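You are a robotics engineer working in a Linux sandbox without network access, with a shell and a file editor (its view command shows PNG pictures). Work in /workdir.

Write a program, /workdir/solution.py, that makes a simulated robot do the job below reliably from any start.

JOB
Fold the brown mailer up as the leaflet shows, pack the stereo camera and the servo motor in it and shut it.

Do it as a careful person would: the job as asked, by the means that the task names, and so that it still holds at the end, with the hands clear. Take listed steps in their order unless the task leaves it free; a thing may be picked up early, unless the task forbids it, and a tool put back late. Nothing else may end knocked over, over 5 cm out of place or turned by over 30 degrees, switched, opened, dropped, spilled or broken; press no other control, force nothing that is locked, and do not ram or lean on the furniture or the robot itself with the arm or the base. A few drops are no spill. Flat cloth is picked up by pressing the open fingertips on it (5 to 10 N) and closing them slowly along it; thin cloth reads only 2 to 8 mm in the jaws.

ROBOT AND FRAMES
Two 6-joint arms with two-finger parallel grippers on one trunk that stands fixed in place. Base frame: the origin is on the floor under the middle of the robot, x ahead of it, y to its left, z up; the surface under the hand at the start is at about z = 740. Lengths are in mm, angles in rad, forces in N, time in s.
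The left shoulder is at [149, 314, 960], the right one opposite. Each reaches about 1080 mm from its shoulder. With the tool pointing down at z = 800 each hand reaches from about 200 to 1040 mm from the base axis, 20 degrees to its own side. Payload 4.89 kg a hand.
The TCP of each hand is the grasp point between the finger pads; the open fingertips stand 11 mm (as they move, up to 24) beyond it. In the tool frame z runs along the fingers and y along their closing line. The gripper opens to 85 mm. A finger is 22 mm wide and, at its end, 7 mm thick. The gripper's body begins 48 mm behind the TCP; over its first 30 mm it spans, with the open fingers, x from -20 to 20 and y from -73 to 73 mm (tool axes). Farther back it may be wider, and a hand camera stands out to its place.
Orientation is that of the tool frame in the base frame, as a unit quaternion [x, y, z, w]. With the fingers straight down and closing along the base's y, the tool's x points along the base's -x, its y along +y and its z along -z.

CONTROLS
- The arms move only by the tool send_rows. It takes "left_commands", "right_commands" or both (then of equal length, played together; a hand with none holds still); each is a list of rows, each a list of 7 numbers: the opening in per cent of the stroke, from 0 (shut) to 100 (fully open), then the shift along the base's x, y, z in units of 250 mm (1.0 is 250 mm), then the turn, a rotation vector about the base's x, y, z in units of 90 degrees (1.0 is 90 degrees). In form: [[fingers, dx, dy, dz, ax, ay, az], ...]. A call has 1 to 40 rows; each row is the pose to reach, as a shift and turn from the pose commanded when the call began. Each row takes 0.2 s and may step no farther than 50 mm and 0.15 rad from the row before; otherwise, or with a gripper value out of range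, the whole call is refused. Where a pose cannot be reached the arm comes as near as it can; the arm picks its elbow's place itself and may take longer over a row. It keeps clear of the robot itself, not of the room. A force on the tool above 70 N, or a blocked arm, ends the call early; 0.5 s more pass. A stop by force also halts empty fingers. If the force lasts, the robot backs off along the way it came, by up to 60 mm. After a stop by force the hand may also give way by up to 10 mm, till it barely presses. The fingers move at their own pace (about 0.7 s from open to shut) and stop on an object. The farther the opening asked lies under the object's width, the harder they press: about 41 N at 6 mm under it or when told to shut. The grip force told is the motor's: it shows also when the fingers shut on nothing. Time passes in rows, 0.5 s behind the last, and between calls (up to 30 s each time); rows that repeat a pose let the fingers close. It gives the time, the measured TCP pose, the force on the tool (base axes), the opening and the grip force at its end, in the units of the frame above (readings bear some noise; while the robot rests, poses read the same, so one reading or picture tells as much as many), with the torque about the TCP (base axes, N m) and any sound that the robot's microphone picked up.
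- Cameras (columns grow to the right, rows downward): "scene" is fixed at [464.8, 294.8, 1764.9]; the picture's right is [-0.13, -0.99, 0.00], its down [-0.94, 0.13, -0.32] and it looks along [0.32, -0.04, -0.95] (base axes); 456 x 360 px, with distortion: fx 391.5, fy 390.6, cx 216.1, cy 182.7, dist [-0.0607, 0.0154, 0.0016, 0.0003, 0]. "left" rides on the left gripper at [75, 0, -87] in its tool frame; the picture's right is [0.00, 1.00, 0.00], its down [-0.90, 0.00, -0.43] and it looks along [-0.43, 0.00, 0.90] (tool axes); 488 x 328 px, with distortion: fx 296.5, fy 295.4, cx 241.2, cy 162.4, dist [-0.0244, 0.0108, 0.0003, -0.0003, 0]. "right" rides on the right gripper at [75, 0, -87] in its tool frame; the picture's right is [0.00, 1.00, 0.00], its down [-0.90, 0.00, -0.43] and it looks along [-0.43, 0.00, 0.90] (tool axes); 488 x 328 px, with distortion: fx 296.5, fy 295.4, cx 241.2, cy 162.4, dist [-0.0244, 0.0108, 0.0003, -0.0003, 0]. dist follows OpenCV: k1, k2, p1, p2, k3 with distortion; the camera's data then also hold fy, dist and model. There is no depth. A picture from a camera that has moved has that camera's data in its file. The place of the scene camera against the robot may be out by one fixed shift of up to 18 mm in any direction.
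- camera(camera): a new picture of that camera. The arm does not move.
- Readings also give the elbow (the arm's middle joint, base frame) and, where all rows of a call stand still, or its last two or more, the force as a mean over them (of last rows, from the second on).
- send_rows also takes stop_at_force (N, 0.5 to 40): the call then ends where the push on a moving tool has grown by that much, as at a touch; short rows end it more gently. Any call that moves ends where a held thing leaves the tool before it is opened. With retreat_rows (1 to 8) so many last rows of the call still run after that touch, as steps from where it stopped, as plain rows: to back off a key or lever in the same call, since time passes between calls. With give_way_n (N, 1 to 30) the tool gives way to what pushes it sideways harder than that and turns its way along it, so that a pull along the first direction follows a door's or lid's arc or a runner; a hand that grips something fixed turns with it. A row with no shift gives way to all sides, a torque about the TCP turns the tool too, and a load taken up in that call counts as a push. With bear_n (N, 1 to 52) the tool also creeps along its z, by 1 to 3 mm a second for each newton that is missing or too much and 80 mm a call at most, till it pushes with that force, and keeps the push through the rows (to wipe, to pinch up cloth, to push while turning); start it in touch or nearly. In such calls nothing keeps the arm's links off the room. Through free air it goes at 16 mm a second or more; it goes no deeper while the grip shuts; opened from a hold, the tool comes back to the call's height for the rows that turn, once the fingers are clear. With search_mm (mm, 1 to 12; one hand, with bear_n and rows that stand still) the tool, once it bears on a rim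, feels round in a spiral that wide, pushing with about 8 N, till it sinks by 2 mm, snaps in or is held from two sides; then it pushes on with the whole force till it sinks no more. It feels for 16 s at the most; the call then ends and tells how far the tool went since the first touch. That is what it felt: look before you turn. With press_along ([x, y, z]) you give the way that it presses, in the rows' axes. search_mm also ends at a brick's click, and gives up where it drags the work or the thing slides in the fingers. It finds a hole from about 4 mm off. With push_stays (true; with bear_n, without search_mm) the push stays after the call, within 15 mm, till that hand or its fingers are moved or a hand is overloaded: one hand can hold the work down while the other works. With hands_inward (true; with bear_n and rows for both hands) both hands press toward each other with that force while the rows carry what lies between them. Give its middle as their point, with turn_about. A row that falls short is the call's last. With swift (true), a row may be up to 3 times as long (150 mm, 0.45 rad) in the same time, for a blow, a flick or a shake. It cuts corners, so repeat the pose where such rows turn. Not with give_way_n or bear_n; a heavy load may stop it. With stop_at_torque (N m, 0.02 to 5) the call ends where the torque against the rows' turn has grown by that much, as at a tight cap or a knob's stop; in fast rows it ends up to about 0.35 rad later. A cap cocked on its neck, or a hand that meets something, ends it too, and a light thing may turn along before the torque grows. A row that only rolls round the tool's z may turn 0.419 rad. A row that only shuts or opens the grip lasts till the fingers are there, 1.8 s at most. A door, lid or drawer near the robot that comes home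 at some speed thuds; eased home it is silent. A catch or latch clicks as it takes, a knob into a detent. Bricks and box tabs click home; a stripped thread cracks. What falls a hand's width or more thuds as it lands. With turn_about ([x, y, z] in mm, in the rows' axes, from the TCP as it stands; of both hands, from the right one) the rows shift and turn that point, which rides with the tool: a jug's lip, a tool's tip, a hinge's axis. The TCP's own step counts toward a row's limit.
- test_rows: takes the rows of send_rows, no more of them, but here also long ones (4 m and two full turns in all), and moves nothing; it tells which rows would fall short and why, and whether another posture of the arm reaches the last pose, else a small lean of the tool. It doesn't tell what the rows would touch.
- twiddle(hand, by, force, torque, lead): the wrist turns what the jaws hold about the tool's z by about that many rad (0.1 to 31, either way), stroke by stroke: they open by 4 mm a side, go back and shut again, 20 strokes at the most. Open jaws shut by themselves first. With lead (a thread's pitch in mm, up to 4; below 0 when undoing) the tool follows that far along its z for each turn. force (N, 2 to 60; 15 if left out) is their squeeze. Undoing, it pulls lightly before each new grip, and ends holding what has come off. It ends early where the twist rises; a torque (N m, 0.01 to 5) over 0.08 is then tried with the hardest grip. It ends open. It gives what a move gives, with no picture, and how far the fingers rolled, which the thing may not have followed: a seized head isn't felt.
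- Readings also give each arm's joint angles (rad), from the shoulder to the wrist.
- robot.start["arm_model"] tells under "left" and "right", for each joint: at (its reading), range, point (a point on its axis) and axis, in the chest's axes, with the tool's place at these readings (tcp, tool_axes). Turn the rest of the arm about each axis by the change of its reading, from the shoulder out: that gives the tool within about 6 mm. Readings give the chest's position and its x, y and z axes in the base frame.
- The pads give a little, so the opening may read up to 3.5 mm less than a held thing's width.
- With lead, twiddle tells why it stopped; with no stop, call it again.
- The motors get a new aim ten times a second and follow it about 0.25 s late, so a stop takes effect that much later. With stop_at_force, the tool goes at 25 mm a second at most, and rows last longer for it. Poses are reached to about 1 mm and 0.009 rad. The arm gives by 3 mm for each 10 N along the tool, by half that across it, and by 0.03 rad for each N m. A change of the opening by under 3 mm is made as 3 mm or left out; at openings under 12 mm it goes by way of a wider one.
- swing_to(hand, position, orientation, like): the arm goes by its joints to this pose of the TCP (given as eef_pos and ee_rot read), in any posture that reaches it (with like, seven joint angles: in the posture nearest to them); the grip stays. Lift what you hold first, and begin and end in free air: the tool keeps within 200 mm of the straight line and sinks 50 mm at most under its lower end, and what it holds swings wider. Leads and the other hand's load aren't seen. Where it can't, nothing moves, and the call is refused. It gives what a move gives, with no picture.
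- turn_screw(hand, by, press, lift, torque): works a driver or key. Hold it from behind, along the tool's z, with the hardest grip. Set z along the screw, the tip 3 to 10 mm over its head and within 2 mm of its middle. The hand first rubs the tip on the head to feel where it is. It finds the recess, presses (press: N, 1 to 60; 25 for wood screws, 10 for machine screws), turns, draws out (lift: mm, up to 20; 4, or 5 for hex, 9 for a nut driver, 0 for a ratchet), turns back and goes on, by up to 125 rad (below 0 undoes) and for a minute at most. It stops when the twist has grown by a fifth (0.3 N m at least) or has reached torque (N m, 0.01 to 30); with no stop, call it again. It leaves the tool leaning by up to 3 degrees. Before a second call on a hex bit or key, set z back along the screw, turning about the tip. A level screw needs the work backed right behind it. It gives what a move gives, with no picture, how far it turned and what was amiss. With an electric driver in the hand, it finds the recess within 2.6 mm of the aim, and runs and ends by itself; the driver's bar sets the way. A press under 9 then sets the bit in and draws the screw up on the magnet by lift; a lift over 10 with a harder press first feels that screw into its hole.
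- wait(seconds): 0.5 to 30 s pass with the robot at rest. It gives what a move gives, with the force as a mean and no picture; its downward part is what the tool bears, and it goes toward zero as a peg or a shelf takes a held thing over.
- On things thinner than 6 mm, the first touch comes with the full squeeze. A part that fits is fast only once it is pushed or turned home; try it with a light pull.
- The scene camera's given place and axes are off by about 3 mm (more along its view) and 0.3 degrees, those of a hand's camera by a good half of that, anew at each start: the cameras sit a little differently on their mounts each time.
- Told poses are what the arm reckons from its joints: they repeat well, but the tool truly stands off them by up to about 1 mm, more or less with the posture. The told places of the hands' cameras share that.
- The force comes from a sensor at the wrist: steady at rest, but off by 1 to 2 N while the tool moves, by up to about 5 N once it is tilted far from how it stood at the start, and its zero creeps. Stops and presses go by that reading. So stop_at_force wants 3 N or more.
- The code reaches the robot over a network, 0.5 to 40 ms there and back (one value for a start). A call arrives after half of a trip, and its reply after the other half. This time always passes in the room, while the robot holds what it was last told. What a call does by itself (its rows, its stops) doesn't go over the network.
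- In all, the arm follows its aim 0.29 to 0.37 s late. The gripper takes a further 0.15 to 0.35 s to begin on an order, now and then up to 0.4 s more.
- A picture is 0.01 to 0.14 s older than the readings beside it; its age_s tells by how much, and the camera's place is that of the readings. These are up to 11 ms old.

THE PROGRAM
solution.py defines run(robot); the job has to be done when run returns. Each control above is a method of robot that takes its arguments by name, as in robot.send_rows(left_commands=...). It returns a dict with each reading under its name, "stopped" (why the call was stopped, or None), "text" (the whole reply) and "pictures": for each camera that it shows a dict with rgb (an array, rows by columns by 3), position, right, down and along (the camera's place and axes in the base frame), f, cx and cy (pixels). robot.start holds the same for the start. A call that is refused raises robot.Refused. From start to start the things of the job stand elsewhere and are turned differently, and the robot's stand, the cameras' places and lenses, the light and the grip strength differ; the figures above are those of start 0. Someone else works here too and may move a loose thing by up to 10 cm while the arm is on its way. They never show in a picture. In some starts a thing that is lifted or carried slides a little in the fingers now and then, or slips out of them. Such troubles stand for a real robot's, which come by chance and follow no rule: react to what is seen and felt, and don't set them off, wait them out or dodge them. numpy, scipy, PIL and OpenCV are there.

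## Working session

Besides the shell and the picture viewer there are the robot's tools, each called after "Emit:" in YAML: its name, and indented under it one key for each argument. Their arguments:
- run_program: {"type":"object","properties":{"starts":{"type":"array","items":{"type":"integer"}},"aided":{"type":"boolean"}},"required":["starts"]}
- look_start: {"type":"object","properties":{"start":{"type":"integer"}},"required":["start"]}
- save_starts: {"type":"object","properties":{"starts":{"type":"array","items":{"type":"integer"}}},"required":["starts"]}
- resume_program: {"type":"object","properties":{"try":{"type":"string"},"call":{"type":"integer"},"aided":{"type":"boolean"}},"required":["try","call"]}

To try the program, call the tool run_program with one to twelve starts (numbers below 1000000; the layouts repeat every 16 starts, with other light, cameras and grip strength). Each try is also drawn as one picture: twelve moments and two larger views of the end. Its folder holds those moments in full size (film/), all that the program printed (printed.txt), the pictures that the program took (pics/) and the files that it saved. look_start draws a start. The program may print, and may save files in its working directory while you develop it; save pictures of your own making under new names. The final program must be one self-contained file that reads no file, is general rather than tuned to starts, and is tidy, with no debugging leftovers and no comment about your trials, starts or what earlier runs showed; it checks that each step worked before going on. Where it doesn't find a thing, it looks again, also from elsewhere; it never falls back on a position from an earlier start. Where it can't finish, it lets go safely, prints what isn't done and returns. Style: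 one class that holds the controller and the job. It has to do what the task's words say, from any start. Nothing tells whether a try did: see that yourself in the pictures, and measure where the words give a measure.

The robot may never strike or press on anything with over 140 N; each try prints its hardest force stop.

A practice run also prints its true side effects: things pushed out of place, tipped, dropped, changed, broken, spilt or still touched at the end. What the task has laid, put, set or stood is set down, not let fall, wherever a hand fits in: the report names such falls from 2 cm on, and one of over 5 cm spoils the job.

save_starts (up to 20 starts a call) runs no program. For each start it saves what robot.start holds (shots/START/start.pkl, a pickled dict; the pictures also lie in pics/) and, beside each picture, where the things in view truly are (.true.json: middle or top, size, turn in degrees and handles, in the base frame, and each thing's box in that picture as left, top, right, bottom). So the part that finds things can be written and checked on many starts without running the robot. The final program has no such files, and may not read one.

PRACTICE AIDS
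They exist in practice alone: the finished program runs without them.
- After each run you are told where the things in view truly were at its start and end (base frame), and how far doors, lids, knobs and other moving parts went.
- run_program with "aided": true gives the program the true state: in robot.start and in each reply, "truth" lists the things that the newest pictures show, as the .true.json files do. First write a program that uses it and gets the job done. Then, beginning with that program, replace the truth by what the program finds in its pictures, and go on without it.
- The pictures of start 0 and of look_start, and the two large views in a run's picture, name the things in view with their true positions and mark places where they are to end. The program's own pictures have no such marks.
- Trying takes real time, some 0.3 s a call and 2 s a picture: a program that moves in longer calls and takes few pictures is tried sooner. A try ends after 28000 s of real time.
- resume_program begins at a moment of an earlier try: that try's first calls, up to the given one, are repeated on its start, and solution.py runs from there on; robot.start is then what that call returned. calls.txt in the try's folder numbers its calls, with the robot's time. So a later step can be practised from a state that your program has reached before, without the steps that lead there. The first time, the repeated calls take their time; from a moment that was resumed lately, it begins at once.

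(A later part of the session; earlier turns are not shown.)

```bash
cd /workdir; wc -l src/*.py; cat src/a_head.py src/b_motion.py
```

```text
  163 src/a_head.py
  148 src/b_motion.py
  269 src/c_see.py
  116 src/d_bring.py
  228 src/e_fold.py
  141 src/f_pack.py
   75 src/g_shut.py
   67 src/h_job.py
 1207 total
"""Folds the brown mailer, packs the stereo camera and the servo motor in it and shuts it.

Lengths are in mm and angles in degrees unless said otherwise.  The mailer's frame has its origin in the
middle of the base panel, u to the mailer's right, v toward the lid and w up.  Points on the card are
given as they lie on the flat blank.  A hand's pose is that of the middle between its fingertips.
"""
import re

import cv2
import numpy as np
from scipy.spatial.transform import Rotation

HANDS = ("left", "right")
SIDE = {"left": -1, "right": 1}
OTHER = {"left": "right", "right": "left"}
U, V, W = np.eye(3)
OPEN = 85.0
HALF_CARD = 1.5
FINGER = 6.5
STARTED = 11
CAMERA, SERVO = "stereo camera", "servo motor"
ITEM_OUTLINES = {name: np.array([(x, y, 0), (-x, y, 0), (-x, -y, 0), (x, -y, 0)]) for name, x, y in ((CAMERA, 45, 17), (SERVO, 27, 22))}
SERVO_PLACE = np.array([25.0, -178, -HALF_CARD])
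MAP_CORNER, MAP_CELLS, MAP_CELL = np.array([100, -700]), (260, 340), 5


def sin(degrees):
    return np.sin(np.radians(degrees))


def cos(degrees):
    return np.cos(np.radians(degrees))


def unit(vector):
    return np.asarray(vector, float) / np.linalg.norm(vector)


def shift(*vector):
    pose = np.eye(4)
    pose[:3, 3] = np.ravel(vector)
    return pose


def spin(axis, degrees, about=(0, 0, 0)):
    pose = np.eye(4)
    pose[:3, :3] = cv2.Rodrigues(unit(axis) * np.radians(degrees))[0]
    pose[:3, 3] = about - pose[:3, :3] @ about
    return pose


def frame(origin, along, camera):
    """The hand's pose with the fingers pointing `along` and its camera on the side `camera`."""
    z = unit(along)
    y = unit(np.cross(z, camera))
    pose = shift(origin)
    pose[:3, :3] = np.column_stack([np.cross(y, z), y, z])
    return pose


def apply(pose, points):
    return np.asarray(points, float) @ pose[:3, :3].T + pose[:3, 3]


def nudge(offset):
    """The pose for a small shift (the first three numbers) and a small turn in degrees (the last three)."""
    pose = shift(offset[:3])
    pose[:3, :3] = cv2.Rodrigues(np.radians(offset[3:6]))[0]
    return pose


def placed(x, y, z, yaw):
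    return shift(x, y, z) @ spin(W, yaw)


def level(azimuth):
    return np.array([cos(azimuth), sin(azimuth), 0.0])


def heading(pose):
    return np.degrees(np.arctan2(pose[1, 0], pose[0, 0]))


def wrapped(degrees):
    return (degrees + 180) % 360 - 180


def turn_between(first, second):
    return Rotation.from_matrix(second[:3, :3] @ first[:3, :3].T).as_rotvec()


def tip_reach(gap):
    """How far the fingertips stand beyond the TCP: they swing forward as the gripper shuts."""
    return 11 + 57.15 * (np.sqrt(1 - (gap / 114.3 - 0.103) ** 2) - 0.767)


def hues(colours):
    """How much warmer than the table these colours are, and how light."""
    return np.log((colours[..., 0] + 1e-3) / (colours[..., 2] + 1e-3)), colours.mean(-1)


def disc(radius):
    return cv2.getStructuringElement(cv2.MORPH_ELLIPSE, (2 * int(radius) + 1,) * 2)


def blobs(mask):
    return cv2.findContours(mask, cv2.RETR_EXTERNAL, cv2.CHAIN_APPROX_SIMPLE)[0]


def creases():
    """For each panel of the blank: the panel it hangs on, a point on the crease and the crease's axis."""
    table = {"front": (None, -54 * V, -U), "back": (None, 54 * V, U),
             "lid": ("back", 113 * V, U), "tuck": ("lid", 217.5 * V, U)}
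    for side, s in SIDE.items():
        for name, parent, u in (("front ear", "front", 85), ("back ear", "back", 85), ("wing", "lid", 77),
                                ("outer", None, 88), ("top", side + " outer", 147), ("inner", side + " top", 154)):
            table[f"{side} {name}"] = (parent, s * u * U, -s * V)
    return table


def outlines():
    """For each panel of the blank (None is the base): the corners of its outline."""
    halves = {None: [(88, -54), (88, 54)], "back": [(85, 54), (85, 113)], "lid": [(77, 113), (77, 217.5)],
              "front": [(0, -102.5), (7, -105.5), (10, -112.5), (85, -112.5), (85, -54)],
              "tuck": [(73, 217.5), (73, 251), (71.5, 258.5), (67, 265), (60.5, 269), (53, 270.5)]}
    table = {name: half + [(-u, v) for u, v in half[::-1] if u] for name, half in halves.items()}
    ear = [(85, 56), (131, 56), (134.5, 59), (134.5, 95), (108, 109.5), (85, 111)]
    inner = [(154, 51), (211, 48), (211, 36), (213.5, 35), (213.5, 20), (211, 19)]
    right = {"front ear": [(u, -v) for u, v in ear], "back ear": ear,
             "wing": [(77, 116), (83, 116.5), (98, 126), (114, 141), (126.5, 160), (126.5, 194), (77, 211)],
             "outer": [(88, -55), (147, -55), (147, 55), (88, 55)], "top": [(147, -52), (154, -52), (154, 52), (147, 52)],
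             "inner": inner + [(u, -v) for u, v in inner[::-1]]}
    for side, s in SIDE.items():
        table.update({f"{side} {name}": [(s * u, v) for u, v in corners] for name, corners in right.items()})
    return {name: np.array([(u, v, 0.0) for u, v in corners]) for name, corners in table.items()}


def edge_marks(corners, spacing=6):
    """Points along an outline, away from its corners, and the outward direction at each."""
    points, outward = [], []
    ahead = np.roll(corners, -1, axis=0) - corners
    sense = np.sign(np.cross(corners, ahead)[:, 2].sum())
    for corner, edge in zip(corners, ahead):
        count = int(np.linalg.norm(edge) / spacing)
        points += [corner + (k + 0.5) / count * edge for k in range(count)]
        outward += [sense * np.cross(unit(edge), W)] * count
    return np.array(points), np.array(outward)


CREASES = creases()
OUTLINES = outlines()
RIM = np.vstack([edge_marks(corners, 18)[0].reshape(-1, 3) for corners in OUTLINES.values()] + list(OUTLINES.values()))
MARKS = {name: edge_marks(corners) for name, corners in OUTLINES.items()}


def flap(name):
    """Where a flap is best started: a point on its crease, the way to its edge and how far that is."""
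    if name == "front":
        return np.array([-42.0, -54, 0]), -V, 58.5
    side, kind = name.split(" ", 1)
    u, v, length = {"back ear": (85, 77, 49.5), "inner": (154, 0, 57), "wing": (77, 177, 49.5)}[kind]
    return np.array([SIDE[side] * u, v, 0.0]), SIDE[side] * U, length


class MailerPacker:
    def __init__(self, robot):
        self.robot = robot
        self.now = dict(robot.start)
        self.arms = robot.start["arm_model"]
        self.aim = {hand: self.measured(hand) for hand in HANDS}
        self.gap = {hand: min(OPEN, self.now[hand + "_finger_gap"]) for hand in HANDS}
        self.table = 740.0
        self.box = self.spot = shift(700, 0, self.table + HALF_CARD)
        self.folds = dict.fromkeys(CREASES, 0.0)
        self.clicks = 0
        self.items, self.casts, self.maps, self.seen = {}, {}, {}, {}
        self.mounts = {camera: np.zeros(6) for camera in (*HANDS, "scene")}

    # ------------------------------------------------------------------ arms

    def measured(self, hand):
        pose = shift(self.now[hand + "_eef_pos"])
        pose[:3, :3] = Rotation.from_quat(self.now[hand + "_ee_rot"]).as_matrix()
        return pose

    def tips(self, hand):
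        return self.aim[hand] @ shift(tip_reach(self.gap[hand]) * W)

    def force(self, hand):
        return np.array(self.now[hand + "_force"], float)

    def chain(self, hand, joints):
        """The TCP's pose at these joint angles (rad), with a point on each joint's axis and the axes."""
        arm = self.arms[hand]
        pose, points, axes = shift(self.now["chest position"]), [], []
        for k, angle in zip((0, 1, 3, 4, 5, 6), joints):
            point, axis = np.array(arm["point"][k]), np.array(arm["axis"][k])
            points.append(apply(pose, point))
            axes.append(pose[:3, :3] @ axis)
            pose = pose @ spin(axis, np.degrees(angle - arm["at"][k]), point)
        tool = frame(arm["tcp"], arm["tool_axes"][2], arm["tool_axes"][0])
        return pose @ tool, np.array(points), np.array(axes)

    def joints_for(self, hand, tcp):
        """Joint angles for a pose of the TCP in the arm's starting posture, or None where it is out of reach."""
        joints = np.delete(self.arms[hand]["at"], 2).astype(float)
        for _ in range(40):
            pose, points, axes = self.chain(hand, joints)
            z = pose[:3, 2]
            error = np.r_[(tcp[:3, 3] - pose[:3, 3]) / 300, np.cross(z, tcp[:3, 2])]
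            if np.abs(error).max() < 1e-3:
                roll = turn_between(pose, tcp) @ axes[5]
                joints[5] = (joints[5] + roll + np.pi) % (2 * np.pi) - np.pi
                return joints
            slope = np.hstack([np.cross(axes, pose[:3, 3] - points) / 300, axes - np.outer(axes @ z, z)])[:5].T
            step = np.linalg.solve(slope.T @ slope + 1e-4 * np.eye(5), slope.T @ error)
            joints[:5] += step * min(1, 0.35 / np.abs(step).max())
        return None

    def rows_for(self, hand, way, step, turn):
        """Cuts a list of (pose, gap) into short steps."""
        last, rows = self.tips(hand), []
        for pose, gap in way:
            move, rotation = pose[:3, 3] - last[:3, 3], turn_between(last, pose)
            swing = 24 * np.linalg.norm(rotation)
            count = int(np.ceil(max(np.linalg.norm(move) / step, (np.linalg.norm(move) + swing) / 36,
                                    np.degrees(np.linalg.norm(rotation)) / turn, 1) - 1e-6))
            for part in np.arange(1, count + 1) / count:
                row = shift(last[:3, 3] + part * move)
                row[:3, :3] = cv2.Rodrigues(part * rotation)[0] @ last[:3, :3]
                rows.append((row, gap))
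            last = pose
        return rows

    def move(self, ways, step=36, turn=8, carrying=False, **options):
        """Plays a list of (pose, gap) for one or both hands.  Gives the reason of an early stop, or None.
        Card that moves in the jaws is reported as lost; that ends the move only if the hand is `carrying`."""
        rows = {hand: self.rows_for(hand, way, step, turn) for hand, way in ways.items()}
        while any(rows.values()):
            count = min(40, max(map(len, rows.values())))
            parts = {hand: [(pose @ shift(-tip_reach(gap) * W), gap) for pose, gap in (way + way[-1:] * count)[:count]]
                     for hand, way in rows.items() if way}
            commands = {hand + "_commands": [
                [float(np.clip(100 * gap / OPEN, 0, 100))]
                + ((pose[:3, 3] - self.aim[hand][:3, 3]) / 250).tolist()
                + (turn_between(self.aim[hand], pose) / (np.pi / 2)).tolist() for pose, gap in part]
                for hand, part in parts.items()}
            self.now.update(self.robot.send_rows(**commands, **options))
            self.clicks += self.now["text"].count("click")
            stop, row = self.now["stopped"], re.search(r"stopped in row (\d+)", self.now["text"])
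            done = min(count, int(row[1])) if stop and row else count
            for hand, part in parts.items():
                self.aim[hand], self.gap[hand] = part[done - 1]
                if stop or "out of reach" in self.now["text"]:
                    self.aim[hand] = self.measured(hand)
            if stop and (carrying or "left the tool" not in self.now["text"]):
                return stop
            rows = {hand: self.rows_for(hand, way[done:], step, turn) for hand, way in rows.items()}
        return None

    def grip(self, hand, gap):
        self.move({hand: [(self.tips(hand), gap)] * 4})

    def back_off(self, hand, distance, gap=None):
        self.move({hand: [(self.tips(hand) @ shift(-distance * W), self.gap[hand] if gap is None else gap)]})

    def route(self, hand, goal, gap, via=()):
        """A way through free air over the points `via`; the hand turns as its joints allow."""
        start = self.tips(hand)
        first = np.delete(self.now[hand + "_joint angles"], 2)
        last = self.joints_for(hand, goal @ shift(-tip_reach(gap) * W))
        if last is None:
            raise RuntimeError(f"the {hand} hand can't reach its place")
        corners = np.array([start[:3, 3], *via, goal[:3, 3]])
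        lengths = np.r_[0, np.cumsum(np.linalg.norm(np.diff(corners, axis=0), axis=1) + 1e-6)]
        count = int(max(lengths[-1] / 30, np.abs(last - first).max() / 0.1, 1)) + 1
        way = []
        for part in np.arange(1, count) / count:
            pose = self.chain(hand, first + part * (last - first))[0]
            pose[:3, 3] = [np.interp(part * lengths[-1], lengths, axis) for axis in corners.T]
            way.append((pose, gap))
        return way + [(goal, gap)]

    def travel(self, hand, goal, gap, via=()):
        if self.move({hand: self.route(hand, goal, gap, via)}):
            raise RuntimeError(f"the {hand} hand met something on its way")

    def fly(self, hand, goal, gap):
        """Up, across and down, well over the things that lie on the table."""
        ends = [self.tips(hand)[:3, 3], goal[:3, 3]]
        self.travel(hand, goal, gap, [(*end[:2], max(end[2], self.table + 130)) for end in ends])

    def park(self, *hands):
        """Takes the hands up and aside, out of the scene camera's view."""
        ways = {}
        for hand in hands:
            goal = frame((370, -490 * SIDE[hand], self.table + 350), -W, -U)
            ways[hand] = self.route(hand, goal, OPEN, [(*self.tips(hand)[:2, 3], max(self.tips(hand)[2, 3], self.table + 300))])
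        self.move(ways)

    def hazard(self, hand, tips):
        """What speaks against a pose of the hand: 0 where the arm reaches it easily and clear of tall things."""
        joints = self.joints_for(hand, tips @ shift(-18 * W))
        if joints is None or joints[2] < 0.38 or abs(joints[5]) > 2.98:
            return np.inf
        points = self.chain(hand, joints)[1]
        body = np.vstack([apply(tips, [(0, 0, 0), (0, 50, -75), (0, -50, -75), (82, 0, -124), (0, 0, -160), (0, 0, -242)]), points[3:5]])
        radius = np.array([20, 30, 30, 25, 50, 55, 65, 60])
        low = body[:, 2] - radius < self.table + 280
        return np.sum(low * np.maximum(0, radius + 15 - self.room("tall", body))) + max(0, 280 - np.linalg.norm((points[5] - points[0])[:2]))
```

Emit:
resume_program:
  try: "041_start0"
  call: 18
  aided: true

```text
start 0: the program ran to its end; ended at 455 s after 164 calls; force stops 0; side effects: parts mailer left front ear is still touched; parts mailer right side is still touched; parts mailer right inner is still touched; picture: runs/042_start0/film.png
truly, at the start (base frame, mm): brown mailer middle [744.0, 389.0, 741.0], turned -136.0 degrees; stereo camera middle [983.0, 435.0, 750.0], turned 166.0 degrees; brown mailer inside top [747.0, 386.0, 743.0], turned -136.0 degrees; servo motor middle [622.0, 127.0, 749.0], turned 145.0 degrees; brown mailer right front ear middle [609.0, 373.0, 741.0], turned to -0.0 degrees (shut 90.0, open 0.0); brown mailer front wall middle [687.0, 449.0, 741.0], turned to -0.0 degrees (shut 90.0, open 0.0)
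truly, at the end (base frame, mm): brown mailer middle [504.0, -10.0, 743.0], turned -99.0 degrees; stereo camera middle [983.0, 435.0, 750.0], turned 166.0 degrees; servo motor middle [335.0, -15.0, 749.0], turned 89.0 degrees; brown mailer right inner wall middle [492.0, -85.0, 778.0], turned to 111.4 degrees (shut 90.0, open 0.0); brown mailer right outer wall middle [490.0, -97.0, 774.0], turned to 89.6 degrees (shut 90.0, open 0.0); brown mailer right wall top middle [491.0, -94.0, 805.0], turned to 56.7 degrees (shut 90.0, open 0.0); brown mailer right back ear middle [526.0, -99.0, 775.0], turned to 89.4 degrees (shut 90.0, open 0.0); brown mailer right front ear middle [456.0, -88.0, 775.0], turned to 89.4 degrees (shut 90.0, open 0.0); brown mailer left front ear middle [482.0, 87.0, 773.0], turned to 72.5 degrees (shut 90.0, open 0.0); brown mailer left back ear middle [553.0, 75.0, 773.0], turned to 75.0 degrees (shut 90.0, open 0.0); brown mailer left wall top middle [525.0, 129.0, 777.0], turned to 0.2 degrees (shut 90.0, open 0.0); brown mailer left outer wall middle [521.0, 102.0, 758.0], turned to 35.2 degrees (shut 90.0, open 0.0); brown mailer left inner wall middle [527.0, 145.0, 804.0], turned to 27.5 degrees (shut 90.0, open 0.0); brown mailer left lid wing middle [591.0, 78.0, 852.0], turned to -0.6 degrees (shut 90.0, open 0.0); brown mailer back wall middle [562.0, -18.0, 772.0], turned to 80.5 degrees (shut 90.0, open 0.0); brown mailer front wall middle [446.0, 0.0, 771.0], turned to 80.6 degrees (shut 90.0, open 0.0)
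truly, parts that move: brown mailer right front ear turns from 90 (shut) to 0 (open) degrees: -0 at the start, -9.2 to 144.4 on the way, 89.4 at the end; brown mailer front wall turns from 90 (shut) to 0 (open) degrees: -0 at the start, -0 to 126.5 on the way, 80.6 at the end; brown mailer right inner wall turns from 90 (shut) to 0 (open) degrees: 0 at the start, 0 to 138.9 on the way, 111.4 at the end; brown mailer right wall top turns from 90 (shut) to 0 (open) degrees: 0 at the start, -2.9 to 70.7 on the way, 56.7 at the end; brown mailer left outer wall turns from 90 (shut) to 0 (open) degrees: -0 at the start, -0.2 to 89.1 on the way, 35.2 at the end; brown mailer back wall turns from 90 (shut) to 0 (open) degrees: -0 at the start, -0.7 to 127.5 on the way, 80.5 at the end; brown mailer left front ear turns from 90 (shut) to 0 (open) degrees: -0 at the start, -0 to 135.1 on the way, 72.5 at the end; brown mailer right outer wall turns from 90 (shut) to 0 (open) degrees: -0 at the start, -0.1 to 96.6 on the way, 89.6 at the end
```

```bash
cd /workdir; cat src/d_bring.py src/e_fold.py; cat dev/s6.py dev/harness.py dev/last.sh
```

```text
    # ------------------------------------------------------------------ bringing the blank near

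    def work_spot(self):
        """A place in front of the robot where the blank lies squarely on the table, with room for both hands."""
        fingers = [(s * u, v, 0) for s in (-1, 1) for u, v in ((228, 0), (150, 77), (42, -132))]

        def cost(spot):
            rim = apply(spot, RIM)
            return (np.maximum(0, 12 - self.room("edge", apply(spot, fingers))).sum()
                    + 2 * max(0, 40 - self.room("edge", apply(spot, SERVO_PLACE)))
                    + max(0, -self.room("edge", rim).min()) / 2 + 2 * max(0, 40 - self.room("things", rim).min())
                    + np.linalg.norm(spot[:2, 3] - (420, 0)) / 15)

        return min((placed(x, y, self.table + HALF_CARD, -90) for x in range(400, 640, 5) for y in range(-80, 101, 5)), key=cost)

    def plan_slide(self, goal, turn):
        """The poses by which the blank slides to `goal` while it turns by `turn`, and what speaks against them."""
        start, parts = self.box, np.linspace(0, 1, 31)
        bulges = np.stack([np.sin(k * np.pi * parts) / k for k in (1, 2, 3)], 1)
        first, last = np.r_[start[:2, 3], heading(start)], np.r_[goal[:2, 3], heading(start) + turn]
        straight = first + parts[:, None] * (last - first)
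        items = [apply(pose, ITEM_OUTLINES[name] * (0.7, 0, 0))[:2, :2] for name, pose in self.items.items()]

        def clearance(points):
            room = self.room("things", points)
            for name, ends in zip(self.items, items):
                room = np.minimum(room, np.linalg.norm(points[..., None, :] - ends, axis=-1).min(-1) - ITEM_OUTLINES[name][0, 1])
            return room

        def costs(weights):
            paths = straight + bulges @ weights
            turned = np.exp(1j * np.radians(paths[..., 2:])) * np.r_[RIM[:, 0] + 1j * RIM[:, 1], 45j] + paths[..., :1] + 1j * paths[..., 1:2]
            points = np.stack([turned.real, turned.imag], -1)
            edge = self.room("edge", points)
            return ((np.maximum(0, 28 - clearance(points).min(-1)) ** 2).sum(1) / 40 + np.maximum(0, 80 - edge[..., -1]).sum(1)
                    + np.maximum(0, -edge).mean(-1).sum(1) / 4 + np.linalg.norm(np.diff(paths, axis=1) * (1, 1, 3), axis=-1).sum(1) / 15)

        random, mean, spread = np.random.default_rng(0), np.zeros((3, 3)), np.tile([70.0, 70, 25], (3, 1))
        for _ in range(9):
            trials = mean + spread * random.standard_normal((60, 3, 3))
            best = trials[np.argsort(costs(trials))[:10]]
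            mean, spread = best.mean(0), 0.3 * spread + 0.7 * best.std(0)
        return [placed(x, y, start[2, 3], yaw) for x, y, yaw in straight + bulges @ mean], costs(mean[None])[0]

    def choose_handle(self, hand, spot):
        """The flap by which the blank is slid, the camera's sides for starting and for holding it, and the way,
        which ends early where the wrist has to take a new grip."""
        turn = wrapped(heading(spot) - heading(self.box))
        slides = [self.plan_slide(spot, angle) for angle in (turn, turn - 360 * np.sign(turn)) if abs(angle) < 250]
        choices = []
        for name in ("left inner", "right inner", "left wing", "right wing"):
            crease, out, length = flap(name)

            def holding(fold, reach, side):
                up = cos(fold) * out + sin(fold) * W
                return frame(crease + reach * up, -up, side * V)

            fingers = apply(self.box, [crease + (length + ahead) * out for ahead in (10, 35)])
            cost = 3 * np.maximum(0, 25 - self.room("things", fingers)).sum()
            for pose in self.items.values():
                cost += 3 * np.maximum(0, 62 - np.linalg.norm((fingers - pose[:3, 3])[:, :2], axis=1)).sum()
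            starts = {side: 0 for side in (-1, 1)}
            if self.folds[name] < STARTED:
                cost += 30 + 50 * ("wing" in name) + 10 * max(0, 12 - self.room("edge", apply(self.box, crease - 5 * out)))
                starts = {side: self.hazard(hand, self.box @ frame(crease + 28 * out, -W, side * V))
                          + self.hazard(hand, self.box @ holding(141, 25, side)) for side in starts}
            for side in (-1, 1):
                scoop = sum(self.hazard(hand, self.box @ holding(43, reach, side)) for reach in (length - 25, length + 45))
                start, start_side = min((hazard + 10 * (other != side), other) for other, hazard in starts.items())
                for way, slide in slides if np.isfinite(scoop + start) else ():
                    total, roll = cost + start + scoop + slide, self.joints_for(hand, self.box @ holding(43, length, side))[5]
                    for k in range(0, len(way), 2):
                        pose = way[k] @ holding(75, length - 11, side)
                        hazard, joints = self.hazard(hand, pose), self.joints_for(hand, pose)
                        if np.isinf(hazard) or abs(joints[5] - roll) > np.pi:
                            break
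                        total, roll = total + hazard / 2, joints[5]
                        if k >= 8:
                            rest = 0 if k == len(way) - 1 else 190 - 4 * k
                            choices.append((total + rest + 4 * abs(roll), name, start_side * V, side * V, way[:k + 1]))
        if not choices:
            raise RuntimeError("no flap of the blank is within reach")
        return min(choices, key=lambda choice: choice[0])

    def slide_blank(self, hand, name, grasp, way):
        """The flap's spring sends the blank a little away from the hand as it lets go; the way allows for that."""
        self.bend(hand, name, grasp, {name: 75})
        handle, kick = np.linalg.inv(self.box) @ self.panel(name) @ grasp, 8 * flap(name)[1]
        self.move({hand: [(pose @ shift(part * kick) @ handle, 0) for pose, part in zip(way, np.linspace(0, 1, len(way)))]},
                  step=16, turn=3.5, carrying=True)
        reached = self.tips(hand) @ np.linalg.inv(handle)
        self.box = placed(*reached[:2, 3], self.table + HALF_CARD, heading(reached))
        if self.hazard(hand, self.panel(name, {name: 58}) @ grasp) < 10:
            self.bend(hand, name, grasp, {name: 58})
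        self.grip(hand, 30)
        self.move({hand: [(shift(70 * W) @ self.tips(hand), 30)]})
        self.box, self.folds[name] = self.box @ shift(-kick), 36

    def bring_blank(self):
        """Takes the blank by a flap and slides it to the work spot."""
        hand = "left"
        for attempt in range(8):
            off = np.linalg.inv(self.spot) @ self.box
            if np.linalg.norm(off[:2, 3]) < 12 + 3 * attempt and abs(heading(off)) < 6:
                return
            _, name, start_side, side, way = self.choose_handle(hand, self.spot)
            if self.folds[name] >= STARTED or self.tip_up(hand, name, start_side):
                grasp = self.scoop(hand, name, side)
                if self.holds_card(hand):
                    self.slide_blank(hand, name, grasp, way)
                else:
                    self.let_go(hand)
            self.find_mailer(hand)
            self.folds[name] = self.seen.get(name, 0.0) if self.folds[name] else 0.0
        raise RuntimeError("the blank doesn't come along")

    # ------------------------------------------------------------------ folding

    def pinch(self, hand, pose, to=0, gap=34, via=(), standoff=70):
        """Comes up along the fingers and shuts them on the card, or to the gap `to` as a loose fork."""
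        self.travel(hand, pose @ shift(-standoff * W), gap, via)
        self.move({hand: [(pose, gap)]}, step=15)
        self.move({hand: [(pose, part) for part in np.linspace(gap, to, 5)[1:]] + [(pose, to)] * 3})

    def holds_card(self, hand):
        return 1.5 < self.now[hand + "_finger_gap"] < 5

    def bend(self, hand, name, grasp, *stages, press=0.0, hold=0):
        """Carries a panel in the fingers so that the creases go through the given angles."""
        way = []
        for stage in stages:
            count = int(np.ceil(max(abs(angle - self.folds[key]) for key, angle in stage.items()) / 6)) or 1
            start = dict(self.folds)
            for part in np.arange(1, count + 1) / count:
                self.folds.update({key: start[key] + part * (angle - start[key]) for key, angle in stage.items()})
                way.append((shift(-press * W) @ self.panel(name) @ grasp, self.gap[hand]))
        self.move({hand: way + way[-1:] * hold})

    def let_go(self, hand, gap=26, distance=80):
        self.grip(hand, gap)
        self.back_off(hand, distance)

    def bear_down(self, hand, newtons, free):
        """Sets the hand's height so that it pushes down with this force; `free` is its reading in free air."""
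        for _ in range(4):
            missing = newtons - (self.force(hand) - free)[2]
            if abs(missing) < 0.25 * newtons:
                return
            self.move({hand: [(shift(-np.clip(missing / 3.5, -3, 3) * W) @ self.tips(hand), self.gap[hand])] * 2})

    def tip_up(self, hand, name, camera, angle=55, depth=13, via=()):
        """Starts a flat flap with one hand: one fingertip bears on the crease, the other pad carries the edge up."""
        crease, out, length = flap(name)
        axis, heel = np.cross(out, W), crease - 1.5 * out + HALF_CARD * W
        span = length + 1.5 - FINGER

        def straddle(fold, height, slack):
            flat = frame(heel + (FINGER + (span + max(slack, 0)) / 2) * out, -W, camera)
            return self.box @ shift(height * W) @ spin(axis, 0.97 * fold - 2, heel) @ flat, span + slack

        self.travel(hand, *straddle(0, 70, 7), via)
        if not self.sight(self.picture(hand), 2):
            return False
        self.move({hand: [straddle(0, 40, 7), straddle(0, 4, 7)]}, step=15)
        self.move({hand: [straddle(0, -depth, 7)] * 2}, step=4)
        self.move({hand: [straddle(0, -depth, slack) for slack in (3, -1, -9, -9, -9, -9)]})
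        arc = [straddle(fold, -depth, -9) for fold in (2, 4, 7, *np.linspace(10, angle, 12))]
        self.move({hand: arc + arc[-1:] * 10})
        self.move({hand: [straddle(fold, -depth, -9) for fold in np.linspace(angle, 24, 6)[1:]]
                   + [straddle(24, -7, 0), straddle(24, -2, 0), straddle(24, 2, 9), straddle(24, 5, 9), straddle(24, 65, 9)]})
        self.folds[name] = 0.34 * angle
        return True

    def scoop(self, hand, name, camera):
        """Slides the lower finger under a started flap of the loose blank and pinches it by its edge."""
        crease, out, length = flap(name)
        edge = crease + length * (cos(self.folds[name]) * out + sin(self.folds[name]) * W)
        up, inward = cos(43) * out + sin(43) * W, cos(43) * W - sin(43) * out

        def jaws(ahead, height, gap):
            return self.box @ frame(edge - ahead * out + height * W - 11 * up + (gap / 2 - 1.5) * inward, -up, camera), gap

        self.travel(hand, *jaws(-25, 60, 24))
        self.move({hand: [jaws(-25, 0, 24), jaws(0, -1, 24)]}, step=8)
        self.move({hand: [jaws(0, 3, 24), jaws(0, 7, 17), jaws(0, 11, 10)] + [jaws(0, 14, 0)] * 4})
        self.box = self.box @ shift(length * (cos(self.folds[name]) - cos(43)) * out)
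        self.folds[name] = 43
        grasp = frame(crease + (length - 11) * out, -out, camera)
        self.bend(hand, name, grasp, {name: 43})
        return grasp

    def shovel(self, hand, name, camera, grasp, to, via=()):
        """With the mailer held, the lower finger slides under a started flap and lifts it into the jaws."""
        crease, out, length = flap(name)
        inward, low = cos(52) * W - sin(52) * out, max(4.5, length * sin(self.folds[name]) - 13)

        def lower_tip(distance, height):
            tip = crease + distance * out + height * W
            return self.box @ frame(tip + 20 * inward, -(cos(52) * out + sin(52) * W), camera), 40

        self.travel(hand, *lower_tip(length + 18, 55), via)
        self.folds[name] = 55
        goal, normal = self.panel(name) @ grasp, self.panel(name)[:3, 2]
        self.move({hand: [lower_tip(length + 13, low), lower_tip(length - 14, low), lower_tip(22, 17),
                          (shift(18.5 * normal) @ goal, 40)]}, step=8)
        self.move({hand: [(shift((gap - 3) / 2 * normal) @ goal, gap) for gap in (33, 26, 19, 12)] + [(goal, to)] * 4})

    def front_grasp(self, u, slant=0.0, camera=U, up=27):
        return frame((u, -54 - up, 0), (-sin(slant), cos(slant), 0), camera)

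    def ear_grasp(self, side, wall, slant, out, up):
        s, t = SIDE[side], 1 if wall == "back" else -1
        return frame((s * (85 + out), t * (54 + up), 0), (-s * sin(slant), -t * cos(slant), 0), s * t * U)

    def hold_grasp(self, hand):
        return self.front_grasp(42 * SIDE[hand], 25 * SIDE[hand], SIDE[hand] * U)

    def hold_front(self, hand):
        """Takes over the front wall from the other hand.  Bearing on the table with it holds the mailer still."""
        free = self.force(hand)
        self.pinch(hand, shift(-1 * W) @ self.panel("front") @ self.hold_grasp(hand), via=self.detour(hand), standoff=60)
        self.let_go(OTHER[hand])
        self.bear_down(hand, 9, free)

    def detour(self, hand, v=None):
        here = apply(np.linalg.inv(self.box), self.tips(hand)[:3, 3])
        return [apply(self.box, (SIDE[hand] * max(abs(here[0]), 130), here[1] if v is None else v, max(here[2], 125)))]

    def raise_front_wall(self):
        """One hand presses the base down, the other lifts the front wall by its edge, takes it and creases it."""
        crease, out, length = flap("front")
        pin = self.box @ frame((crease[0], 42, HALF_CARD), (-0.35, -0.42, -0.84), U + 0.6 * V)
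        self.travel("right", shift(70 * W) @ pin, 0, self.detour("right"))
        self.move({"right": [(shift(4 * W) @ pin, 0)]}, step=15)
        free = self.force("right")
        self.move({"right": [(shift(-4 * W) @ pin, 0)] * 2}, step=3)
        self.bear_down("right", 16, free)

        def pad(fold, reach, height=0.0):
            tip = crease + reach * (cos(fold) * out + sin(fold) * W) + (height - min(fold / 3.5, 8)) * W
            return self.box @ frame(tip + 24 * (sin(12) * W - cos(12) * out), -(sin(12) * out + cos(12) * W), -U), 48

        self.travel("left", *pad(0, length + 7, 70), self.detour("left"))
        self.move({"left": [pad(0, length + 7, 5)]}, step=15)
        self.move({"left": [pad(0, length + 7, -1), pad(0, length - 5, -1), pad(0, length - 5, -1)]}, step=2.5)
        self.move({"left": [pad(fold, length - 5 + fold / 15, -1) for fold in (2, 4, 7, *range(10, 56, 5), 55, 55, 55, 55)]
                   + [pad(35, length + 1, 6), pad(25, length + 16, 12), pad(25, length + 20, 35)]})
        self.folds["front"] = 17
        grasp = self.hold_grasp("left")
        self.shovel("left", "front", -U, grasp, 0)
        self.move({"right": [(shift(apply(self.box, (170, 0, 110))) @ shift(-pin[:3, 3]) @ pin, 0)]})
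        self.bend("left", "front", grasp, {"front": 128}, hold=12)
        self.bend("left", "front", grasp, {"front": 68})

    def raise_back_wall(self, hand):
        ear = hand + " back ear"
        grasp = self.ear_grasp(hand, "back", 48, 20, 22)
        self.tip_up(hand, ear, -V, via=self.detour(hand))
        self.shovel(hand, ear, -V, grasp, 0)
        self.bend(hand, ear, grasp, {"back": 30, ear: 42}, {"back": 72, ear: 2}, {"back": 128, ear: -2}, press=1, hold=12)
        self.bend(hand, ear, grasp, {"back": 52, ear: 18})
        self.let_go(hand)
        self.folds["back"] = 49

    def fold_front_ear(self, hand):
        ear, grasp = hand + " front ear", self.ear_grasp(hand, "front", 0, 37, 34)
        self.pinch(hand, self.panel(ear) @ grasp, 6, via=self.detour(hand), standoff=60)
        self.bend(hand, ear, grasp, {ear: 138}, hold=10)
        self.bend(hand, ear, grasp, {ear: 64})
        self.let_go(hand, 20)

    def fold_back_ear(self, hand):
        """The hand comes in more upright than the wall leans, which keeps the arm near the robot."""
        ear, grasp = hand + " back ear", self.ear_grasp(hand, "back", 42, 29, 27)
        upright, pose = self.panel(ear, {"back": 72}) @ grasp, self.panel(ear) @ grasp
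        pose[:3, :3] = upright[:3, :3]
        self.pinch(hand, pose, 20, 36, self.detour(hand), standoff=55)
        self.move({hand: [(upright, 13)] + [(upright, 6)] * 3})
        lean, self.folds["back"] = self.folds["back"], 72
        self.bend(hand, ear, grasp, {ear: 60}, {ear: 142, "back": lean}, hold=10)
        self.bend(hand, ear, grasp, {ear: 64})
        self.let_go(hand, 20)

    def raise_side(self, hand):
        s, inner, outer = SIDE[hand], hand + " inner", hand + " outer"
        grasp = frame((183 * s, 0, 0), -s * U, -V)
        if self.folds[inner] < 10:
            self.tip_up(hand, inner, -V, 42, via=self.detour(hand))
        self.shovel(hand, inner, -V, grasp, 0, via=self.detour(hand))
        self.bend(hand, inner, grasp, {outer: 15, inner: 78}, hold=5)
        self.bend(hand, inner, grasp, {outer: 50, inner: 30}, {outer: 89, inner: 15}, hold=10)
        self.bend(hand, inner, grasp, {outer: 42, inner: 30})
        self.let_go(hand, 20, 60)

    def right_walls(self, hand):
        """The other hand stands the front wall up.  This one rights the back wall by the top of its ear and
        comes to rest on both ears of its side, which keeps both walls upright."""
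        s, other, lean = SIDE[hand], OTHER[hand], self.folds["back"]
        self.bend(other, "front", self.hold_grasp(other), {"front": 90}, press=3)

        def on_ear(part, press):
            wall = lean + part * (90 - lean)
            up, inward = cos(wall) * V + sin(wall) * W, cos(wall) * W - sin(wall) * V
            corner = 54 * V + 46.2 * up + 40 * inward + s * (95 - 7 * part) * U + press * (0.48 * -inward - 0.88 * up)
            tilt, gap = 17 * part - 10, 13 if part > 0.45 else 0
            ahead = -cos(tilt) * V - sin(tilt) * W
            return self.box @ frame(corner + (FINGER + gap / 2) * ahead, sin(tilt) * V - cos(tilt) * W, s * U), gap

        self.travel(hand, shift(60 * W) @ on_ear(0, 0)[0], 0, self.detour(hand))
        free = self.force(hand)
        self.move({hand: [on_ear(0, -4)]}, step=12)
        self.move({hand: [on_ear(0, 3)] + [on_ear(part, 4) for part in np.linspace(0, 1, 15)] + [on_ear(1, 4)]}, step=5)
        self.bear_down(hand, 18, free)
        self.folds["back"] = 90
        self.let_go(other)

    def astride(self, hand, u, w, gap, tilt=38, lean=0):
        """The jaws across a side wall, with the lowest corner of the inner pad at u and w."""
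        s = SIDE[hand]
        along = spin(U, tilt)[:3, :3] @ (-s * sin(lean) * U - cos(lean) * W)
        corner = np.array([s * u, 0.8 * (tilt - 8), w + 11 * sin(tilt)])
        return self.box @ frame(corner + gap / 2 * (s * cos(lean) * U - sin(lean) * W), along, -V), gap

    def roll_side(self, hand):
        """Pushes the inner wall over the top and down into the mailer."""
        self.travel(hand, *self.astride(hand, 210, 104, 0, 8, 45), self.detour(hand))
        self.move({hand: [self.astride(hand, u, w, gap, 8, lean) for u, w, gap, lean in (
            (185, 54, 0, 45), (160, 57, 0, 45), (130, 77, 0, 42), (88, 97, 0, 32), (66, 93, 0, 20), (56, 83, 20, 8))]}, step=8)
        self.move({hand: [self.astride(hand, *place) for place in (
            (54, 79, 38, 8, 4), (52, 75, 54, 10), (49, 55, 54, 20), (50, 43, 48, 27), (52, 29, 41, 34), (55, 20, 37), (58, 15, 33))]}, 5, 4)

    def seat_tabs(self, hand):
        """Squeezes the rolled wall together.  The inner pad then keeps the tabs over their slots while the palm
        presses the wall's top down until both click.  The hand ends up holding the mailer by this wall."""
        clicks = self.clicks
        self.move({hand: [self.astride(hand, u, 15 - (u - 60) / 5, 87 - u) for u in (60, 63, 66, 69, 72, 75)]})
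        for out, deep in ((82.5, -13), (83.5, -17), (85, -20)):
            self.move({hand: [self.astride(hand, 85, 11, 0)] * 5 + [self.astride(hand, 78, 11, 21)] * 3
                       + [self.astride(hand, out, w, 21, 38, -5) for w in (10, 8, deep, deep, deep)]}, step=2)
            self.move({hand: [self.astride(hand, 77, 11, 21)]}, step=5)
            if self.clicks >= clicks + 2:
                self.move({hand: [self.astride(hand, 85, 9, 0)] * 5 + [self.astride(hand, 85, 6, 0)]})
                return
        raise RuntimeError(f"the tabs of the {hand} side wall aren't in their slots")
def script(b):
    plain = b.travel
    def travel(hand, *a, **k):
        plain(hand, *a, **k)
        if traceback.extract_stack()[-2].name not in ('fly', 'tip_up'):
            b.picture(hand); b.told(traceback.extract_stack()[-2].name)
            if 'brown mailer' in b.robot.seen and b.aid: b.box = b.true_box()
    b.aid = True
    for step in b.steps():
        if b.stage(step.__name__):
            b.verbose = step.__name__ in ('pack_camera', 'pack_servo')
            b.travel = travel
            try: step()
            finally: del b.travel


# ======================================================================= dev harness
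import builtins, pickle, base64, traceback, time as _time
np.set_printoptions(precision=1, suppress=True, linewidth=200)
_log = open('log.txt', 'w')
def print(*a, **k):
    builtins.print(*a, **k, file=_log, flush=True)
SHORT = {n: ''.join(w[0] for w in n.split()) for n in CREASES}
TRUE = {'front wall': 'front', 'back wall': 'back', 'lid': 'lid', 'tuck flap': 'tuck'}
for _s in HANDS:
    for _a, _b in (('front ear', 'front ear'), ('back ear', 'back ear'), ('outer wall', 'outer'), ('wall top', 'top'), ('inner wall', 'inner'), ('lid wing', 'wing')):
        TRUE[f'{_s} {_a}'] = f'{_s} {_b}'
DEFAULTS = {'clicks': 0}
class Counted:
    def __init__(s, robot, n):
        s._r, s.n, s.start, s.Refused, s.truth = robot, n, dict(robot.start), robot.Refused, {}
        s.note(robot.start)
    def note(s, rep):
        t = rep.get('truth')
        if t:
            s.seen = {x['name']: x for x in (t.get('things', t) if isinstance(t, dict) else t)}
            s.truth.update(s.seen)
    def __getattr__(s, name):
        f = getattr(s._r, name)
        def call(**k):
            rep = f(**k); s.n += 1; s.note(rep)
            more = [l for l in rep.get('text', '').split('\n') if l and not l.startswith(('left_', 'right_', 'chest', 'time_s', 'left joints', 'right joints'))]
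            if name != 'camera' and more and not (len(more) == 1 and 'mean' in more[0]): print('   [%d]' % s.n, ' | '.join(more)[:260])
            return rep
        return call
class Dev(MailerPacker):
    verbose = False
    def stage(s, name):
        if s.skip and s.skip != name: return False
        s.skip = None
        if name == STOP: raise StopIteration
        pickle.dump((s.robot.n, {k: v for k, v in s.__dict__.items() if k not in ('robot', 'skip', 'verbose')} | {'now': {k: v for k, v in s.now.items() if k != 'pictures'}}, s.robot.truth), open('state_%s.pk' % name, 'wb'))
        print('== %s call %d t %.0f' % (name, s.robot.n, s.now['time_s']))
        return True
    def true_box(s):
        t = s.robot.truth['brown mailer']
        return shift(*t['centre'][:2], s.table + HALF_CARD) @ spin(W, t['yaw'])
    def true_folds(s):
        return {TRUE[n[13:]]: t['now'] for n, t in s.robot.seen.items() if n[13:] in TRUE}
    def tell(s, tag='', cam='scene'):
        s.robot.camera(camera=cam); s.told(tag)
    def told(s, tag=''):
        if 'brown mailer' not in s.robot.truth: return
        D = np.linalg.inv(s.box) @ s.true_box(); t = s.robot.truth['brown mailer']
        print('  T', tag, ' '.join('%s%d' % (SHORT[k], a) for k, a in sorted(s.true_folds().items()) if abs(a) > 2), '| d', D[:2, 3], '%.0f' % np.degrees(np.arctan2(D[1, 0], D[0, 0])),
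              'z%.0f tilt%s' % (t['centre'][2], t.get('tilt')), '' if 'brown mailer' in s.robot.seen else 'UNSEEN', *s.hands())
    def hands(s, which=None):
        return ['%s%s g%.1f/%.0f' % (h[0].upper(), (s.box[:3, :3].T @ s.force(h)).round(0), s.now[h + '_finger_gap'], s.now[h + '_gripper_force']) for h in which or HANDS if which or np.linalg.norm(s.force(h)) > 1.5]
    def move(s, ways, *a, **k):
        r = super().move(ways, *a, **k)
        if s.verbose:
            print('   m%d' % s.robot.n, *[apply(np.linalg.inv(s.box), s.tips(h)[:3, 3]) for h in ways], *s.hands(ways), *[x for x in s.hands() if x[0].lower() not in [h[0] for h in ways]])
        return r
    def picture(s, camera):
        shot = super().picture(camera)
        if getattr(s.robot, 'truth', None) is not None:
            pickle.dump({'box': s.box, 'folds': dict(s.folds), 'mounts': dict(s.mounts), 'casts': s.casts, 'truth': getattr(s.robot, 'seen', {}), 'camera': camera,
                         'shot': {k: (v.astype(np.float16) if k == 'rgb' else v) for k, v in shot.items()}, 'who': [f.name for f in traceback.extract_stack()[-5:-1]]}, open('look_%03d.pk' % s.robot.n, 'wb'))
        return shot
    def fit_mailer(s, shots, play=4.0, calibrate=()):
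        old = s.box; r = super().fit_mailer(shots, play, calibrate); D = np.linalg.inv(old) @ s.box; e = ''
        if 'brown mailer' in getattr(s.robot, 'seen', {}):
            E = np.linalg.inv(s.true_box()) @ s.box; tf = s.true_folds()
            e = 'err %s ' % np.r_[E[:2, 3], heading(E)] + ' '.join('%s%d/%d' % (SHORT[k], a, tf[k]) for k, a in s.seen.items() if k in tf and abs(a - tf[k]) > 4)
        print('  fit%d %s %s %.2f/%d moved %s' % (s.robot.n, traceback.extract_stack()[-3].name, shots[0]['camera'][0], *r, np.r_[D[:2, 3], heading(D)]), e, *[s.mounts[c] for c in calibrate])
        return r
    def find_item(s, shot, name, near=None):
        p = super().find_item(shot, name, near); t = getattr(s.robot, 'seen', {}).get(name)
        print('  item%d' % s.robot.n, name[:5], shot['camera'][0], None if p is None else np.r_[p[:2, 3], heading(p)] - (0 if t is None else np.r_[t['centre'][:2], t['yaw']]), '' if t is None else t['centre'])
        return p
    def choose_handle(s, *a):
        r = super().choose_handle(*a); print('  handle %.0f' % r[0], r[1], r[2][1], r[3][1], len(r[4]), 'spot', s.spot[:2, 3]); return r
    def peek(s, hand, eye, at, down=-W, via=()):
        """aim a hand camera (box frame)"""
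        eye, at = apply(s.box, eye), apply(s.box, at)
        along = unit(at - eye); dn = s.box[:3, :3] @ np.array(down, float); dn = unit(dn - along * (dn @ along))
        R = np.column_stack([np.cross(dn, along), dn, along]) @ np.array([[0, 1, 0], [-.903, 0, -.43], [-.43, 0, .903]])
        P = shift(eye - R @ [75, 0, -87]); P[:3, :3] = Rotation.from_matrix(R).as_matrix()
        s.travel(hand, P @ shift(tip_reach(s.gap[hand]) * W), s.gap[hand], via)
def run(robot):
    n, state, truth = pickle.loads(base64.b64decode(STATE)) if STATE else (0, None, {})
    r = Counted(robot, n)
    if state:
        r.truth = {**truth, **r.truth}; r.seen = r.truth
        b = Dev.__new__(Dev); b.__dict__.update(DEFAULTS); b.__dict__.update(state); b.robot = r
    else:
        b = Dev(r)
    b.skip = RESUME
    try:
        script(b)
        b.skip = None; b.stage('end')
    except StopIteration:
        b.skip = None; globals()['STOP'] = None; b.stage(_STOP)
    except Exception:
        print(traceback.format_exc()[-900:])
#!/bin/bash
cat $(ls -d /workdir/runs/*/ | tail -1)log.txt | cut -c1-${1:-170}; tail -5 $(ls -d /workdir/runs/*/ | tail -1)printed.txt
```

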